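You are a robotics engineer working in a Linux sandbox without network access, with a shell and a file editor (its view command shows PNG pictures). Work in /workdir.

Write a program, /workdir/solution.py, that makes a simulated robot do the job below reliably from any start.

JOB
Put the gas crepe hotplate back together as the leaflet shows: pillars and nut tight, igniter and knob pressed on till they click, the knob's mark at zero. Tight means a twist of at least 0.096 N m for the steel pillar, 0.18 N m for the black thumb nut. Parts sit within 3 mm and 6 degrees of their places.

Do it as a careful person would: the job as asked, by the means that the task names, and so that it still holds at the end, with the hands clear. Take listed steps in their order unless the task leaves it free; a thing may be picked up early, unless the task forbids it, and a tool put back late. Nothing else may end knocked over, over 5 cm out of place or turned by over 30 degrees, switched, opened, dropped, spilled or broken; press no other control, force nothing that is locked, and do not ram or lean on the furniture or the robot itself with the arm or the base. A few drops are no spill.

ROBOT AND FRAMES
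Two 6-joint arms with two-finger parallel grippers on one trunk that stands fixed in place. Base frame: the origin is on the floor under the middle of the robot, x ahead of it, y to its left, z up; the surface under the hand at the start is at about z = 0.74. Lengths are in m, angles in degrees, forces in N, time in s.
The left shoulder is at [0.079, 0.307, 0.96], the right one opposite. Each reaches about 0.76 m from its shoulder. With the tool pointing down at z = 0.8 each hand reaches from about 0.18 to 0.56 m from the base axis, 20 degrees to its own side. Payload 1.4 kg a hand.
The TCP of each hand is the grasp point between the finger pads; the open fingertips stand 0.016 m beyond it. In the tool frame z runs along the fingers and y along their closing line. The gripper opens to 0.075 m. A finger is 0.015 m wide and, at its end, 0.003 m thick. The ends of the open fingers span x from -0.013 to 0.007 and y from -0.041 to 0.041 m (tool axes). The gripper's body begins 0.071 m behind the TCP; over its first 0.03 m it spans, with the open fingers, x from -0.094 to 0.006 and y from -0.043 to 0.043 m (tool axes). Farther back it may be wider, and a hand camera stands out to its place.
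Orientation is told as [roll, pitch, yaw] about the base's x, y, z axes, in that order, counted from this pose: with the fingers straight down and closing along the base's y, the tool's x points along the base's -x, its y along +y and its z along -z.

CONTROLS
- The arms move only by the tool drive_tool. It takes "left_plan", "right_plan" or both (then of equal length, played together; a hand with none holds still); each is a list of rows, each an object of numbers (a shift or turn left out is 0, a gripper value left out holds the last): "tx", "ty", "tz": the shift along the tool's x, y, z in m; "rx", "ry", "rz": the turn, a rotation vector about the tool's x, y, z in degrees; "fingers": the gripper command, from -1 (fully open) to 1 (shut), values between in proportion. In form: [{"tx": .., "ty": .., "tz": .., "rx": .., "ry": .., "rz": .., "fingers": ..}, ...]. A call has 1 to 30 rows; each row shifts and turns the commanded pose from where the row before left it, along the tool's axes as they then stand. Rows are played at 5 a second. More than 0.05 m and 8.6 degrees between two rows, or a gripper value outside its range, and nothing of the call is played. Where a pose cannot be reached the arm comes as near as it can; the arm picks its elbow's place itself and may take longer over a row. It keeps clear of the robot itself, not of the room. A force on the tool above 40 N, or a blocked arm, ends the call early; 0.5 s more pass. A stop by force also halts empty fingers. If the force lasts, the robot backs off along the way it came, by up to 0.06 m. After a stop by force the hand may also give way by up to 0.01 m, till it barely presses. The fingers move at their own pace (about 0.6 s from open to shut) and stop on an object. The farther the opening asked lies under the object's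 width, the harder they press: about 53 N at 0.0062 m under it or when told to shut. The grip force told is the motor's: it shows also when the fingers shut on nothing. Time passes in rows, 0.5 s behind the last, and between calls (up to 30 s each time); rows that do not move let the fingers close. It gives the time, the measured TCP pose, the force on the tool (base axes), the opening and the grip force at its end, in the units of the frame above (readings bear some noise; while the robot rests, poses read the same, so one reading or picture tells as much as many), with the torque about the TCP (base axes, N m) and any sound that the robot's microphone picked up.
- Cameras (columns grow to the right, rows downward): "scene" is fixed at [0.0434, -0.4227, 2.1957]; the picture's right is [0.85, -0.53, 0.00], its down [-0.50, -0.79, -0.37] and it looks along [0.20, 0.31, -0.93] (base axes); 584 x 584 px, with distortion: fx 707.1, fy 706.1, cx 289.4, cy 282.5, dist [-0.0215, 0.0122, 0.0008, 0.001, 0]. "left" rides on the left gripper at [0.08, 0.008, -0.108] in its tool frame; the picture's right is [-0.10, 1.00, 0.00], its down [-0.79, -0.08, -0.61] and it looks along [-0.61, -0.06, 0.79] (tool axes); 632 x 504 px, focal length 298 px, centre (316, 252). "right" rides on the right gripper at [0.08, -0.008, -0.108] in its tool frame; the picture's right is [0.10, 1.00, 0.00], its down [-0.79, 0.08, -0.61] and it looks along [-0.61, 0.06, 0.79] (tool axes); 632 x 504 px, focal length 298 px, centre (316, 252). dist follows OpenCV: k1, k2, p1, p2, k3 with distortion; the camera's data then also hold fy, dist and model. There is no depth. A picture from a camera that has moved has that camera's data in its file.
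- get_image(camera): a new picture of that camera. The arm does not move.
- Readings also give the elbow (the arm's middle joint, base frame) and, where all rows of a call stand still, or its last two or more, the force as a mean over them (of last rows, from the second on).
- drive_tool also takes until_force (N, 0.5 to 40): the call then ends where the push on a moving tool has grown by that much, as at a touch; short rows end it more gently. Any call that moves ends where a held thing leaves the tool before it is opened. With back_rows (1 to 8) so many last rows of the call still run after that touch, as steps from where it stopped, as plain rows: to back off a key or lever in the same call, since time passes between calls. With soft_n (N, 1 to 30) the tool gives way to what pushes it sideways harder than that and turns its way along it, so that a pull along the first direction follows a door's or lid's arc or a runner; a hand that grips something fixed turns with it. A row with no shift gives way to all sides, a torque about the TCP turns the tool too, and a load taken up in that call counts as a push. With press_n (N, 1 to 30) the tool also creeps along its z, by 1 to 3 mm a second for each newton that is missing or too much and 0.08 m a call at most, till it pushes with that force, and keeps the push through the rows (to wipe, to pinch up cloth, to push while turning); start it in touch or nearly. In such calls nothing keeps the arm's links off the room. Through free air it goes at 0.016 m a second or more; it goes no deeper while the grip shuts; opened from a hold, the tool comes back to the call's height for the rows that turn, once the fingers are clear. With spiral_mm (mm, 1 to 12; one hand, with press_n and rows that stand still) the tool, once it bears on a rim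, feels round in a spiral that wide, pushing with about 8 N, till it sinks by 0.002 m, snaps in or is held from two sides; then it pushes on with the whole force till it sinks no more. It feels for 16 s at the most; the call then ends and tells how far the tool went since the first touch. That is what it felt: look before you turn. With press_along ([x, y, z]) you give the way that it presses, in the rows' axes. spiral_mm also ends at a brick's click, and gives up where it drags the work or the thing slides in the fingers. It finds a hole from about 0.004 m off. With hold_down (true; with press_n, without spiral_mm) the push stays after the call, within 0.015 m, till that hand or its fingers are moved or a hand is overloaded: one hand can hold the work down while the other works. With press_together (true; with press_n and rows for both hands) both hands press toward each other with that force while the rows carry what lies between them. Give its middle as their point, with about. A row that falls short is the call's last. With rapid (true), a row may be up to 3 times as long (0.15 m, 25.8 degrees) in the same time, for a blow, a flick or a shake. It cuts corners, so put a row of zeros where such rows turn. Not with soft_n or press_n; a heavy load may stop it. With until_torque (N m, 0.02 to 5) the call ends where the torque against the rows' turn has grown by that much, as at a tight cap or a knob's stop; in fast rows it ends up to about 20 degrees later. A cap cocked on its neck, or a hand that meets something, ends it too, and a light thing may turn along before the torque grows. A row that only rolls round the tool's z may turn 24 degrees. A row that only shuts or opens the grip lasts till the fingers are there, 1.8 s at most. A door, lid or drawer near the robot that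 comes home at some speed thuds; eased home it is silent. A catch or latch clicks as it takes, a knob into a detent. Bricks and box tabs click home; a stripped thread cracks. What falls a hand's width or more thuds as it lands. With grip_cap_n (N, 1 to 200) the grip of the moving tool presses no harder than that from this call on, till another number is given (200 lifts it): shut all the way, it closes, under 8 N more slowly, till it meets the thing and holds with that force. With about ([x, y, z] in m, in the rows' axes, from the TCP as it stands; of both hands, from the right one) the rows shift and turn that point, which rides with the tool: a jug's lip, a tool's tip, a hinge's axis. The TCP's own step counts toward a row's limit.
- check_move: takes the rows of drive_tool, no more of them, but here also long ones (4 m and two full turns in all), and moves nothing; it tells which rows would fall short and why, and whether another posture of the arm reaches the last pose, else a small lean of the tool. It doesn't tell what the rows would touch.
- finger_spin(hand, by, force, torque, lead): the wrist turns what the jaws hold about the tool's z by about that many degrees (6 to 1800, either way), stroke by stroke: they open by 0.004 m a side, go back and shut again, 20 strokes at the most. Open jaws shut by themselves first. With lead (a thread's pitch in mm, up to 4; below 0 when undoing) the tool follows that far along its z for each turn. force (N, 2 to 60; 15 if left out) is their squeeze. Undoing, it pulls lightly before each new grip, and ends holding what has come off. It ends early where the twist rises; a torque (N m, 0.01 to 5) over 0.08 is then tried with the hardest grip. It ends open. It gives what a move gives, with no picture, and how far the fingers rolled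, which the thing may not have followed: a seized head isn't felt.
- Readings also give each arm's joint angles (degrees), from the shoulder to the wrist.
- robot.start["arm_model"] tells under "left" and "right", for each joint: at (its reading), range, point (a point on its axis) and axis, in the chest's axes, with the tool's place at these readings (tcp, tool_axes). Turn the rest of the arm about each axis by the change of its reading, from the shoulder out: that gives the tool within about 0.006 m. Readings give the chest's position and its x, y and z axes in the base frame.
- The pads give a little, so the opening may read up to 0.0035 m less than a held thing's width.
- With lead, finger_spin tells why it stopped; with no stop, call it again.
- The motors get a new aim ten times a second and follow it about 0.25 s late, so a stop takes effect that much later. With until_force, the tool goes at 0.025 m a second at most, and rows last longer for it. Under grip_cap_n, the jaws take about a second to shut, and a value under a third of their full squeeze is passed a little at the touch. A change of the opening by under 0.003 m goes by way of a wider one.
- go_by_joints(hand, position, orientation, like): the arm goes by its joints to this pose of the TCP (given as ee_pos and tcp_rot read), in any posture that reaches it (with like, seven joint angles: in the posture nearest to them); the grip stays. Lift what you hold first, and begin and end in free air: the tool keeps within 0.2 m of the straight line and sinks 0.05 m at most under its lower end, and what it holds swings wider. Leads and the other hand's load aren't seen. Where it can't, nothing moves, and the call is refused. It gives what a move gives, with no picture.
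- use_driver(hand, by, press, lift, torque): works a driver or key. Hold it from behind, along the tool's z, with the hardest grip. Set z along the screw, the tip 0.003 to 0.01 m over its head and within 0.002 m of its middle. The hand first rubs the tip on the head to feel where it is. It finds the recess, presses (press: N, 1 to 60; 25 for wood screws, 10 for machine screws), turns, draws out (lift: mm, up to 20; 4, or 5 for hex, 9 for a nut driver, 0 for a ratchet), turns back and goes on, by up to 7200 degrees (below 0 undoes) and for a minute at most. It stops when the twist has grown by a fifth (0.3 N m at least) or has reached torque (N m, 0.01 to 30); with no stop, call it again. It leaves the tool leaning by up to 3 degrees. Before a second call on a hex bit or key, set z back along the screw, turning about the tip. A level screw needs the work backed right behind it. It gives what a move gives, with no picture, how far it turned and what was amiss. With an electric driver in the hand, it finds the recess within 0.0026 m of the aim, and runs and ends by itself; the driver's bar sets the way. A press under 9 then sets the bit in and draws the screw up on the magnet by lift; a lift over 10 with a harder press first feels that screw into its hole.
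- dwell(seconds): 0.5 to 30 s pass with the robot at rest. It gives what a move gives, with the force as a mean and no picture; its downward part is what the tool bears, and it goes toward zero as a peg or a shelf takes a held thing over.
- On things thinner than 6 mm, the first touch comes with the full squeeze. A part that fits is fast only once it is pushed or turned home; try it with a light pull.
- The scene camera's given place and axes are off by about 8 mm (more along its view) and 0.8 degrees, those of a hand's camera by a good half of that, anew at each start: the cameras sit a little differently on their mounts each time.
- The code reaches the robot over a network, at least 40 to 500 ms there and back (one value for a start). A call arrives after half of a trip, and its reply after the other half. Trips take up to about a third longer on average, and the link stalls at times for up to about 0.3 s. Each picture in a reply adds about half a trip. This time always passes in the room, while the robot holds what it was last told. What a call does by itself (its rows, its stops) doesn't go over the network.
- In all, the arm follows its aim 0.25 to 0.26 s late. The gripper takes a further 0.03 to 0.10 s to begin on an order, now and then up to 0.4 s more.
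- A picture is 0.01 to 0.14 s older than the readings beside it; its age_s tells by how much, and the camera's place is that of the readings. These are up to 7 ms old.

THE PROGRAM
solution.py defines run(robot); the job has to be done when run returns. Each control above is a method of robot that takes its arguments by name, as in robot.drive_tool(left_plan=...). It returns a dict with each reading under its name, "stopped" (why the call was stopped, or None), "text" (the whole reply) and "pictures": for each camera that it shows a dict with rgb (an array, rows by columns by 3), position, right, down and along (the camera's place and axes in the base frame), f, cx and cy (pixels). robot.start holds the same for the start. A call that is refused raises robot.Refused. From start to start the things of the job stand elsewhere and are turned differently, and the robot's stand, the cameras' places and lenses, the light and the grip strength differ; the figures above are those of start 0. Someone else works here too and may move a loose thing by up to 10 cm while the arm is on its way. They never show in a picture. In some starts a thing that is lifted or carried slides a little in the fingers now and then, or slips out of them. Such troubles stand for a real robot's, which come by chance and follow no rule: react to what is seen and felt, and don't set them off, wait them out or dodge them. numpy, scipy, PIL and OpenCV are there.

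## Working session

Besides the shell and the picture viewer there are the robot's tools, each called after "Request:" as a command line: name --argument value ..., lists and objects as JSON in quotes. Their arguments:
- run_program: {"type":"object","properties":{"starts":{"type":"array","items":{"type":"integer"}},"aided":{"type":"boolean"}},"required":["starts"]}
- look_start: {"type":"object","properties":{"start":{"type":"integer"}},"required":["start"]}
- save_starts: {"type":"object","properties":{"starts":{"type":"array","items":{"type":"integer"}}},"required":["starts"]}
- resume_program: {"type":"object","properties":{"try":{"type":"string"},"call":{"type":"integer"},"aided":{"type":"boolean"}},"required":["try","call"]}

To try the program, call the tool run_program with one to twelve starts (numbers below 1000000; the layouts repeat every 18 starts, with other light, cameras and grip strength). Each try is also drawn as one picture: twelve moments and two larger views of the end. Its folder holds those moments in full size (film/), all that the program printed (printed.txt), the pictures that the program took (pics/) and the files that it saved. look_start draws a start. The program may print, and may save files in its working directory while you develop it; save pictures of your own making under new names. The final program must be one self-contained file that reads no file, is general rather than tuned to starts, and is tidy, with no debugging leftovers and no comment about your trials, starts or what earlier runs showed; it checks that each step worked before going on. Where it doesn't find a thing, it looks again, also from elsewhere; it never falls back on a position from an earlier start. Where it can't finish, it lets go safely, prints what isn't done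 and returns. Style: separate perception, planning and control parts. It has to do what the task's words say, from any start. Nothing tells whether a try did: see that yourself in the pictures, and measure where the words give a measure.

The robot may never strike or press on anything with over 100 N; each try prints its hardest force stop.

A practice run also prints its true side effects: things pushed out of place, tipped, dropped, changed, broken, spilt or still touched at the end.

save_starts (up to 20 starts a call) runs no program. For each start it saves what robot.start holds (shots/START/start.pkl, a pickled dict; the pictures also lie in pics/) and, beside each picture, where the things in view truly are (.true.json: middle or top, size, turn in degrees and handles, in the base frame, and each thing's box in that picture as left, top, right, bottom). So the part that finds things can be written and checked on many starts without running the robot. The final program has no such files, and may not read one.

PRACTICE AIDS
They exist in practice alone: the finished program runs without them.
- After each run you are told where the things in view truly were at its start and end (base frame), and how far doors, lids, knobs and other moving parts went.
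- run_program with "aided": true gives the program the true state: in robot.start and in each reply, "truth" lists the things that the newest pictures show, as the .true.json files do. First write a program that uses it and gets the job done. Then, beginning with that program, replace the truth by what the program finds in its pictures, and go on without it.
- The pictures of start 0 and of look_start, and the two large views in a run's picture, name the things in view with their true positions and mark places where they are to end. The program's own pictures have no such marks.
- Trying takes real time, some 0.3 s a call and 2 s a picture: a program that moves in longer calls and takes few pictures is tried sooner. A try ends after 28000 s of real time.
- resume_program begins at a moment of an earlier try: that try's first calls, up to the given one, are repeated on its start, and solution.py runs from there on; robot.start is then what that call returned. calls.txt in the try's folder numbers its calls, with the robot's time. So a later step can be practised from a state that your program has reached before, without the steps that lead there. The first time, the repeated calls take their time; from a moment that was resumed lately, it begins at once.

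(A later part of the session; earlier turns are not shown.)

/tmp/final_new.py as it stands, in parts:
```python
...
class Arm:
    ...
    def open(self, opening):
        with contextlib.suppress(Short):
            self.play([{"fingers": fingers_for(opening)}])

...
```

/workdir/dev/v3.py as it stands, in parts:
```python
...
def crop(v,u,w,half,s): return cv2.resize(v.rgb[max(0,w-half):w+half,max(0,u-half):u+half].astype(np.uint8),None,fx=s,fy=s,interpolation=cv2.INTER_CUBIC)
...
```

```bash
cd /workdir; for s in 247 229 1003 1021; do echo "=== $s"; grep -n "" runs/032_start$s/trace.txt | sed -n '/survey/,$p' | grep -v "^[0-9]*: *\(File\|Trace\|\^\)" | cut -c1-230 | tail -$([ $s = 1003 ] && echo 70 || echo 32); done; python3 - <<'E'
from PIL import Image, ImageDraw
import glob,os
fs=[sorted(glob.glob(f'runs/032_start{s}/pics/*.png'))[-1] for s in (247,229,1003,1021)]
W,H=632,504
im=Image.new('RGB',(W*2,H*2))
for i,f in enumerate(fs):
    p=Image.open(f).crop((158,100,474,352)).resize((W,H),Image.BICUBIC); ImageDraw.Draw(p).text((4,4),f,fill=(255,255,0)); im.paste(p,(W*(i%2),H*(i//2)))
im.save('/tmp/m.png')
E
```

```text
=== 247
31:112 228s in hand 0.36|0.35/21 [ 0.  -0.1  0.  -0.  -0.  -0. ]  apart 0.1 rise -0.0 #4
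32:113 230s lifted [ -2.8  -6.2 -14.4  -1.7   1.    0.1] [-1.8, -4.1, -2.9] 
33:115 236s in hand 0.72|0.72/38 [-3.8 -0.1  0.5 -0.1  2.3  0. ]  apart 0.0 rise 0.5 #5
34:115 236s sight True drift [-0.1 -0.7 -1.4 -0.2 -0.  -0. ] part [-10.4  -4.8  25.5  -1.4   3.7  -0.1] tru [ 4.   0.2 -0.6] T1 Y173 z66 
35:117 239s in hand 0.76|0.76/38 [-0.2 -0.   0.1 -0.  -0.  -0. ]  apart 0.0 rise 0.1 #6
36:117 239s sight True drift [ 0.9 -0.6 -1.3 -0.3 -0.1 -0. ] part [ 1.1  0.4 20.1 -0.1 -0.1 -0.1] tru [ 3.3 -0.3 -0.9] T3 Y173 z60 
37:120 247s over [ 0.1 -0.3 15.3  0.   0.  -0. ] q [26.2 56.4 56.5 24.8 98.2 15.3] 
38:121 249s lower 6.3 [ 2.   0.2 10.   0.  -0.3  0.1]  
39:122 251s lower 1.0 [ 1.3  0.6  5.9 -0.  -0.4  0. ]  
40:123 253s bear [ 2.4  1.3  2.5  0.1 -0.5 -0. ]  
41:124 255s lower -6.5 [ 2.8  0.9  1.7  0.1 -0.8 -0.1]  
42:125 256s bear [ 3.   0.1  1.7  0.1 -0.5  0. ]  
43:128 262s strokes right 410.0 340.0 37.0 
44:130 267s sight True [-5.  -2.5 -2.9 -0.4  0.   0.3] 
45:132 270s sight True [-4.9 -2.3 -1.8 -0.3 -0.   0.4] 
46:133 274s down [ 0.3  0.  -2.   0.1 -0.  -0.3] q [ 19.3  67.6  36.4  40.4  65.  -31.1] 
47:135 275s Traceback (most recent call last):
49:    job.insist(job.mount,PILLAR,SEATS[PILLAR][0]); print('done',robot.t)
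50:    ~~~~~~~~~~^^^^^^^^^^^^^^^^^^^^^^^^^^^^^^^^^^^
52:    return step(*details)
54:    self.fasten(thing)
55:    ~~~~~~~~~~~^^^^^^^
57:    self.tighten(thing)
58:    ~~~~~~~~~~~~^^^^^^^
60:    self.hands.screw(thing)
61:    ~~~~~~~~~~~~~~~~^^^^^^^
63:    stopped = arm.turn(*stroke[1:], torque=twist * 2 ** min(doubts // 2, 3))
65:    if count[0]<=2: dbg('before turn',arm.opening*1000,arm.q,view=arm.picture(),things=[Thing(BODY,b.calibration.body)])
66:                    ~~~^^^^^^^^^^^^^^^^^^^^^^^^^^^^^^^^^^^^^^^^^^^^^^^^^^^^^^^^^^^^^^^^^^^^^^^^^^^^^^^^^^^^^^^^^^^^^^^^^
68:    uv=view.project(t.pose.apply(t.kind.outline(t.pose.inv().apply(view.camera.p)).points))
70:AttributeError: 'Kind' object has no attribute 'outline'
71: 
=== 229
40:125 255s bear [-0.5  0.4 10.6 -0.2 -0.   0.2]  
41:126 257s lower 1.6 [ 1.8 -0.9  9.3  0.2 -0.4 -0.1]  
42:127 259s bear [ 1.2 -0.2  7.2  0.1 -0.1 -0. ]  
43:128 261s lower -1.8 [ 2.8 -0.4  3.9  0.3 -0.4 -0.3]  
44:129 262s bear [ 1.9  0.1  3.1  0.3 -0.3 -0.1]  
45:132 268s strokes right 425.0 325.0 44.0 
46:134 272s sight True [-6.5 -1.  -0.5 -0.   0.4  0.4] 
47:137 278s sight True [-8.1 -2.1 -0.6  0.3  0.4  0.7] 
48:138 282s down [-0.5 -0.5  0.2 -0.1  0.4 -0. ] q [ 16.3  72.2  28.6  46.8  51.4 -46.9] 
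49:139 284s !! a steel pillar is not where it was 
50:148 297s body 3 3 [525.1 -60.8 741.2] 9.378644217007087 
51:149 297s check True 0.71/69 [ 0.   0.2  1.8  0.1 -0.  -0. ] tru [0.9 0.6 0. ] T0 Y149 z43 #7
52:149 297s strokes right 400.0 340.0 37.0 
53:151 302s sight True [-6.7 -2.9 -1.3 -0.2 -0.   0.4] 
54:153 305s sight True [-3.7 -1.5 -2.  -0.1  0.3  0. ] 
55:155 311s down [ 0.1 -0.6  1.   0.1 -0.2  0.1] q [ 20.5  60.8  49.3  31.   70.2 -22.3] 
56:157 313s Traceback (most recent call last):
58:    job.insist(job.mount,PILLAR,SEATS[PILLAR][0]); print('done',robot.t)
59:    ~~~~~~~~~~^^^^^^^^^^^^^^^^^^^^^^^^^^^^^^^^^^^
61:    return step(*details)
63:    self.fasten(thing)
64:    ~~~~~~~~~~~^^^^^^^
66:    self.tighten(thing)
67:    ~~~~~~~~~~~~^^^^^^^
69:    self.hands.screw(thing)
70:    ~~~~~~~~~~~~~~~~^^^^^^^
72:    stopped = arm.turn(*stroke[1:], torque=twist * 2 ** min(doubts // 2, 3))
74:    if count[0]<=2: dbg('before turn',arm.opening*1000,arm.q,view=arm.picture(),things=[Thing(BODY,b.calibration.body)])
75:                    ~~~^^^^^^^^^^^^^^^^^^^^^^^^^^^^^^^^^^^^^^^^^^^^^^^^^^^^^^^^^^^^^^^^^^^^^^^^^^^^^^^^^^^^^^^^^^^^^^^^^
77:    uv=view.project(t.pose.apply(t.kind.outline(t.pose.inv().apply(view.camera.p)).points))
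79:AttributeError: 'Kind' object has no attribute 'outline'
80: 
=== 1003
13:132 297s survey 18 table 740.4 [546.  -90.1 740.4] 1.2 lea 0.67 pla 0.80 shi 0.31 bur 0.37 boa 0.61 sle 0.48 kno 0.63 nut 0.59 pil 0.67 pil 0.63 ign 0.57 pil 0.54 cap 0.72 cap 0.66 cap 0.56 cap 0.55 cap 0.43 cap 0.36 
14:132 297s == body left 2.210296094789867 [-26.4  31.4   0. ] 
15:135 323s sight True [ 1.   0.9 -0.4  0.1 -0.1  0. ] 
16:138 330s sight True [ 0.8  1.  -0.3  0.  -0.1  0. ] 
17:143 347s down [ 0.3 -1.2  2.6 -0.3 -0.4  0. ] q [ 37.   64.8  48.5  28.2  82.1 -10.6] 
18:144 348s grip 13.0 49.8 
19:145 350s slide 3.0 0.06 [-0.3  2.8 -0.7 -2.4 -2.4  0. ] [8.9, -7.5, 0.8] 
20:146 353s slide 4.5 0.09 [-1.4  3.8 -1.4 -2.2 -2.2  0.3] [9.1, -9.0, 0.3] 
21:147 355s slide 6.0 0.19 [-4.   6.8 -1.  -2.1 -1.9  0.6] [13.1, -12.1, 0.3] 
22:148 358s slide 7.5 0.29 [-6.  10.5 -1.9 -1.9 -1.7  0.7] [8.8, -9.4, -0.2] 
23:149 360s slide 9.0 0.45 [-9.9 15.6 -1.7 -1.6 -1.3  0.9] [11.3, -10.8, 0.0] 
24:150 362s slide 10.5 0.67 [-14.7  23.3  -2.   -1.2  -1.    0.8] [10.9, -12.0, 0.2] 
25:151 365s slide 12.0 0.92 [-21.   31.5  -2.9  -0.6  -0.5   1.1] [4.5, -5.8, 0.8] 
26:152 367s slide 13.5 1.05 [-24.3  36.1  -2.4   0.2   0.3   1.1] [11.3, -11.3, 0.4] 
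27:162 391s body 3 3 [524.  -59.4 740.4] 9.085131101940192 
28:162 391s == steel pillar right True  cost 3.8 lean 37/37 [396.  203.2 740.4]  
29:166 405s retake [ 0.9 -0.1 -0.4] [-0.1  0.3 -0.5  0.3 -0.1 -0. ] 
30:168 407s retake [0.3 0.4 0.3] [-0.   0.2 -0.5  0.3  0.   0. ] 
31:170 409s watch 0.66/53 [-1.9  2.9  0.8  0.2  0.2 -0. ] tru [2.5 3.6 0.9] T0 Y-165 z0 #1
32:173 416s watch 0.67/51 [-1.1 -0.5  1.4  0.1  0.  -0. ] tru [1.4 3.1 2.3] T0 Y-165 z0 #2
33:175 424s down [-0.2  0.  -2.6 -0.2  0.   0. ] q [ 60.   61.6  57.3  23.5 104.2  26.6] 
34:176 424s centre 0.63/49 [-0.4  0.2 -0.2  0.   0.1  0. ] #3
35:177 427s grip 17.2 34.8 
36:178 427s in hand 0.29|0.57/28 [-0.8  0.2 -2.6  0.1  0.4  0. ] SLID apart 6.5 rise -2.6 #4
37:179 429s lifted [ -2.5  -5.7 -14.7  -1.7   0.9  -0.1] [0.7, 2.0, -2.9] 
38:181 436s retake [ 0.6 -1.3 -1. ] [-0.1  0.2 -0.3  0.2 -0.1 -0. ] 
39:183 438s in hand 0.72|0.72/46 [-0.4  0.1 -0.1  0.   0.5  0. ]  apart 0.0 rise -0.1 #5
40:183 438s sight True drift [-0.   0.5 -1.7 -0.2 -0.  -0.1] part [-7.3 -3.  19.7 -1.   2.6 -0. ] tru [ 4.2  0.1 -1.4] T2 Y174 z61 
41:185 442s in hand 0.74|0.74/47 [-0.  -0.1 -0.1 -0.3  0.3  0. ]  apart 0.0 rise -0.1 #6
42:185 442s sight True drift [-0.3  0.8 -1.3  0.1 -0.  -0. ] part [ 0.2 -0.7 21.7  0.1  0.4  0.2] tru [ 4.5 -1.2 -1.3] T1 Y174 z63 
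43:186 446s over [ 0.8  0.2 13.7 -0.  -0.1  0. ] q [26.4 56.7 55.4 26.7 98.  15. ] 
44:187 448s lower 4.7 [ 1.1  0.9  6.3  0.  -0.1 -0.1]  
45:188 451s lower -2.7 [ 3.  -0.1  1.   0.2 -0.4 -0.4]  
46:189 453s lower -8.0 [ 3.1 -0.1  1.3  0.1 -0.4 -0.4]  
47:190 455s bear [ 2.9  1.1  0.4  0.2 -0.6 -0.2]  
48:193 462s strokes right 410.0 340.0 37.0 
49:195 466s sight True [-2.8 -0.6 -2.5 -0.2  0.1 -0.1] 
50:197 470s sight True [-3.3 -0.8 -2.3  0.1  0.1 -0.1] 
51:201 484s down [ 0.7  0.8  3.1  0.2 -0.3 -0. ] q [ 19.6  66.4  37.4  40.9  64.5 -32. ] 
=== 1021
27:103 210s centre 0.53/50 [-0.  -0.6  0.5 -0.   0.  -0. ] #3
28:104 212s grip 17.4 40.6 
29:105 212s in hand 0.57|0.47/26 [ 0.7 -0.4  0.6 -0.3 -0.6 -0. ]  apart 6.4 rise -2.4 #4
30:106 213s lifted [ -3.1  -6.4 -16.   -1.7   1.1  -0. ] [0.3, -0.2, -2.5] 
31:108 220s in hand 0.67|0.66/44 [-0.5 -0.1 -0.3 -0.1  0.6  0. ]  apart 0.2 rise -0.5 #5
32:108 220s sight True drift [-0.  -1.  -0.4 -0.   0.1  0. ] part [-7.  -4.  25.2 -1.1  2.2  0.2] tru [ 1.4 -1.3  0.2] T2 Y164 z65 
33:110 223s in hand 0.70|0.70/45 [ 0.2  0.  -0.2  0.  -0.  -0. ]  apart 0.2 rise -0.3 #6
34:110 223s sight True drift [ 0.2 -0.7 -0.2 -0.1  0.1  0. ] part [ 0.2 -0.6 16.8 -0.2  0.3 -0. ] tru [ 2.5 -1.5 -0.2] T0 Y164 z57 
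35:112 229s over [-0.1  0.  14.1 -0.   0.1  0. ] q [25.7 56.8 54.7 27.8 96.8 15.1] 
36:113 231s lower 5.1 [ 0.5  0.4  7.2  0.  -0.2  0. ]  
37:114 233s lower -1.8 [ 1.   0.2  2.8  0.  -0.2 -0.2]  
38:115 235s bear [ 0.3  0.   1.6 -0.1 -0.1 -0. ]  
39:118 241s strokes right 415.0 340.0 37.0 
40:120 245s sight True [-4.9 -1.9 -0.8 -0.3 -0.   0.2] 
41:123 251s sight True [-5.4 -2.  -0.4 -0.3  0.   0.3] 
42:124 255s down [ 0.1 -0.5  2.3 -0.1  0.  -0.1] q [ 18.3  70.9  28.8  47.1  61.5 -37.3] 
43:126 257s Traceback (most recent call last):
45:    job.insist(job.mount,PILLAR,SEATS[PILLAR][0]); print('done',robot.t)
46:    ~~~~~~~~~~^^^^^^^^^^^^^^^^^^^^^^^^^^^^^^^^^^^
48:    return step(*details)
50:    self.fasten(thing)
51:    ~~~~~~~~~~~^^^^^^^
53:    self.tighten(thing)
54:    ~~~~~~~~~~~~^^^^^^^
56:    self.hands.screw(thing)
57:    ~~~~~~~~~~~~~~~~^^^^^^^
59:    stopped = arm.turn(*stroke[1:], torque=twist * 2 ** min(doubts // 2, 3))
61:    if count[0]<=2: dbg('before turn',arm.opening*1000,arm.q,view=arm.picture(),things=[Thing(BODY,b.calibration.body)])
62:                    ~~~^^^^^^^^^^^^^^^^^^^^^^^^^^^^^^^^^^^^^^^^^^^^^^^^^^^^^^^^^^^^^^^^^^^^^^^^^^^^^^^^^^^^^^^^^^^^^^^^^
64:    uv=view.project(t.pose.apply(t.kind.outline(t.pose.inv().apply(view.camera.p)).points))
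66:AttributeError: 'Kind' object has no attribute 'outline'
67: 
```

View /tmp/m.png

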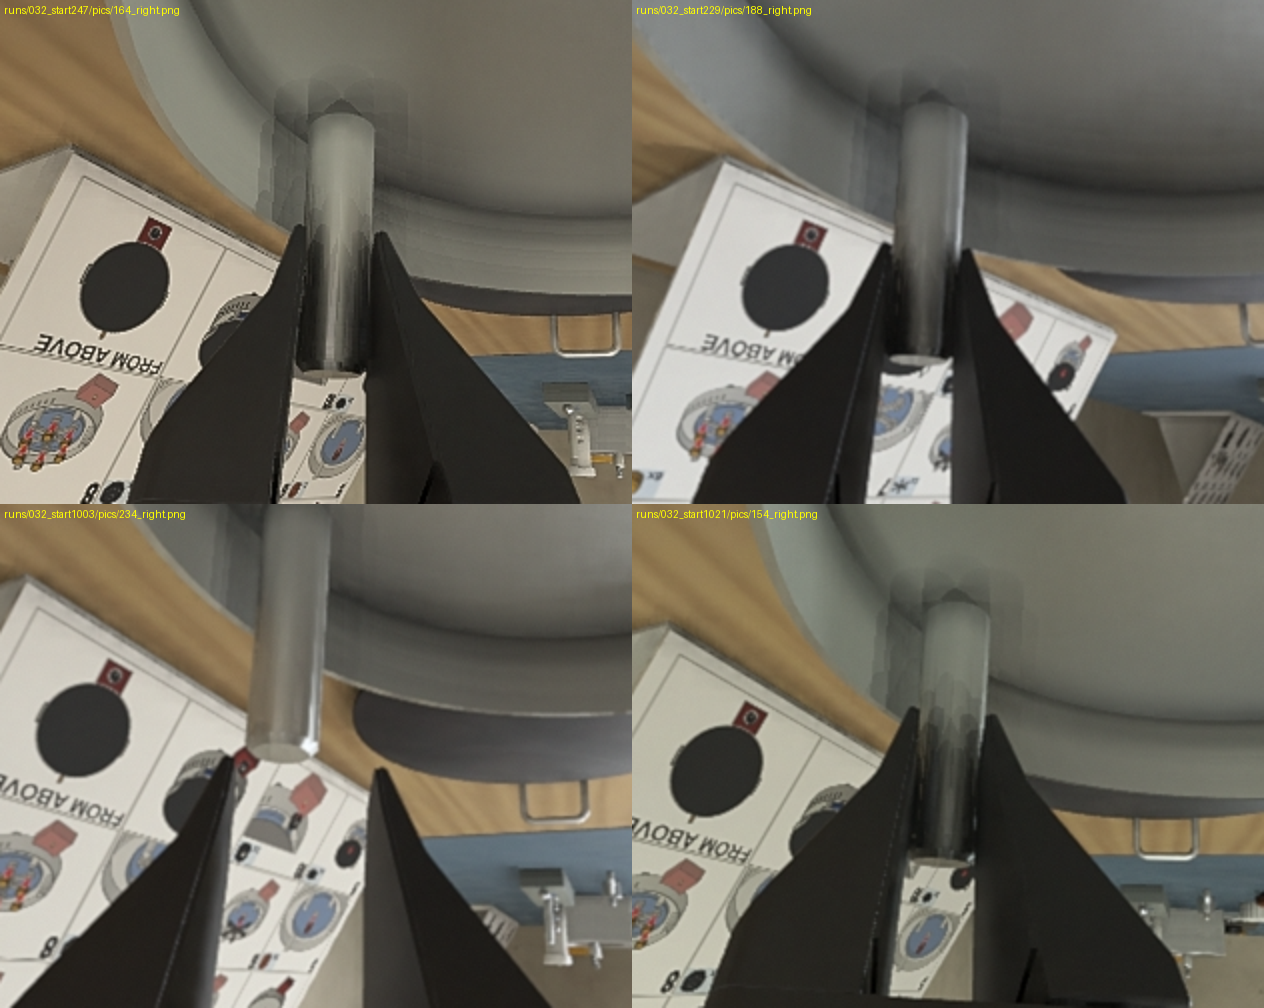

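```bash
cd /workdir; python3 - <<'E'
import glob,re
rows=[]
for f in sorted(glob.glob('runs/02[0-6]_start*/trace.txt'))+sorted(glob.glob('runs/01[5-9]_start*/trace.txt')):
    L=open(f).read().split('\n')
    for i,l in enumerate(L):
        if ' strokes ' in l:
            blk=[]
            for m in L[i+1:]:
                if ' strokes ' in m or ' == ' in m or ' check ' in m: break
                blk.append(m)
                if '!!' in m: break
            s=[m for m in blk if ' sight ' in m]; d=[m for m in blk if ' down ' in m]; st=[m for m in blk if ' stroke ' in m]; e=[m for m in blk if '!!' in m]
            if not d: continue
            q=[float(x) for x in re.findall(r'q \[(.*)\]',d[-1])[0].split()]
            if q[2]<42 or e:
                ops=[re.findall(r'\] ([\d.]+) ',m) for m in st]
                ops=[float(o[0]) for o in ops if o]
                rows.append((q[2],f.split('/')[1],l.split('strokes')[1],s[-1].split('sight')[1] if s else '',q,len(st),(min(ops),max(ops)) if ops else '',e[0][-50:] if e else ''))
for r in sorted(rows): print(*r[1:])
E
grep -n "LEAST_BEND *[,=]" solution.py | head -3; grep -n "FOREARM_BEND *=" solution.py; grep -n "def sight_body" -A52 src/d_calib.py
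```

```text
1521:FAR, OWN_MARGIN, LEAST_BEND = 0.03, 0.02, 34.0
1628:    bend = min(LEAST_BEND, linkage.joints(anchor)[2] - 0.1) if anchor else LEAST_BEND
32:FOREARM_BEND = math.degrees(math.atan2(FOREARM[2], FOREARM[0]))
132:    def sight_body(self, view, learn=True, slack=0.0, nudge=0.0):
133-        """Fits the body in a view and corrects the view's camera pose. Tells whether it fitted.
134-
135-        Slack allows for a load on the arm, and nudge for a shift of the body on the table; both are in mm."""
136-        hand = view.hand
137-        expected, covariance = self.expectation(view)
138-        root = np.linalg.cholesky(covariance + np.diag([1, 1, 1, 0.1, 0.1, 0.1]) * slack ** 2 + np.diag([1, 1, 0.1, 0.005, 0.005, 0.15]) * nudge ** 2)
139-
140-        def place(z):
141-            return (expected.nudged(root @ z) @ MOUNT[hand]).inv()
142-
143-        def pan(eye):
144-            return pan_outline(eye, self.bare)
145-
146-        def whole(eye):
147-            return pan(eye) + box_outline(eye)
148-
149-        z, unit_spread = np.zeros(6), np.full(6, 1.5)
150-        rim = rim_outline().points[::10]
151-        doubt = max(np.abs(view.pixels(place(d).apply(rim)) - view.pixels(place(z).apply(rim))).mean() for d in np.eye(6))
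152-        if doubt > 2.0:
153-            z = self.search_body(view, place, pan, doubt)
154-        z, information, agree, count = fit_edges([(view, whole, place)], z, 0, unit_spread, (4, 3, 2, 2), 0.5)
155-        if agree < max(25 if self.bare or nudge else 13, 0.45 * count) or length(z) > 6:
156-            return False
157-        measured = expected.nudged(root @ z)
158-        if learn:
159-            inverse_root = np.linalg.inv(root)
160-            weights = self.weights(inverse_root.T @ information @ inverse_root, PICTURE_SPREAD)
161-            q = view.q
162-            self.add(self.view_slots(hand), lambda x: weights @ self.camera_on_body(hand, q, x).minus(measured))
163-        view.camera = self.body @ measured @ MOUNT[hand]
164-        return True
165-
166-    def stray_turn(self, views):
167-        """How far the red box, in all these views together, is seen turned about the pan from where it is thought to be."""
168-        body, turns = self.body, np.arange(-25, 25.1, 0.5)
169-        scores = sum(placement_scores(view, box_outline(body.inv().apply(view.camera.p)),
170-                                      [view.camera.inv() @ body @ Pose(R=rot_z(turn)) for turn in turns], 1.5) for view in views)
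171-        dbg("turn", turns[np.argmax(scores)], "%.2f %.2f %.2f" % (scores.max(), scores[50], scores[np.abs(turns - turns[np.argmax(scores)]) > 2].max()))  #DBG
172-        return turns[np.argmax(scores)]
173-
174-    def learn_views(self, views):
175-        """Learns from views of the body if four or more agree, and tells whether they did.
176-
177-        The first view has the least to go by, so it is fitted anew at the end; if the others disagree, another goes first.
178-        The round pan fits at any turn, so the box has to bear the result out."""
179-        for first in range(len(views)):
180-            known, fitted = list(self.terms), []
181-            for view in (views[first:] + views[:first]) * 2:
182-                if view not in fitted and self.sight_body(self.place_view(view)):
183-                    fitted.append(view)
184-                    self.solve(afresh=True)Traceback (most recent call last):
  File "<stdin>", line 14, in <module>
IndexError: list index out of range
```

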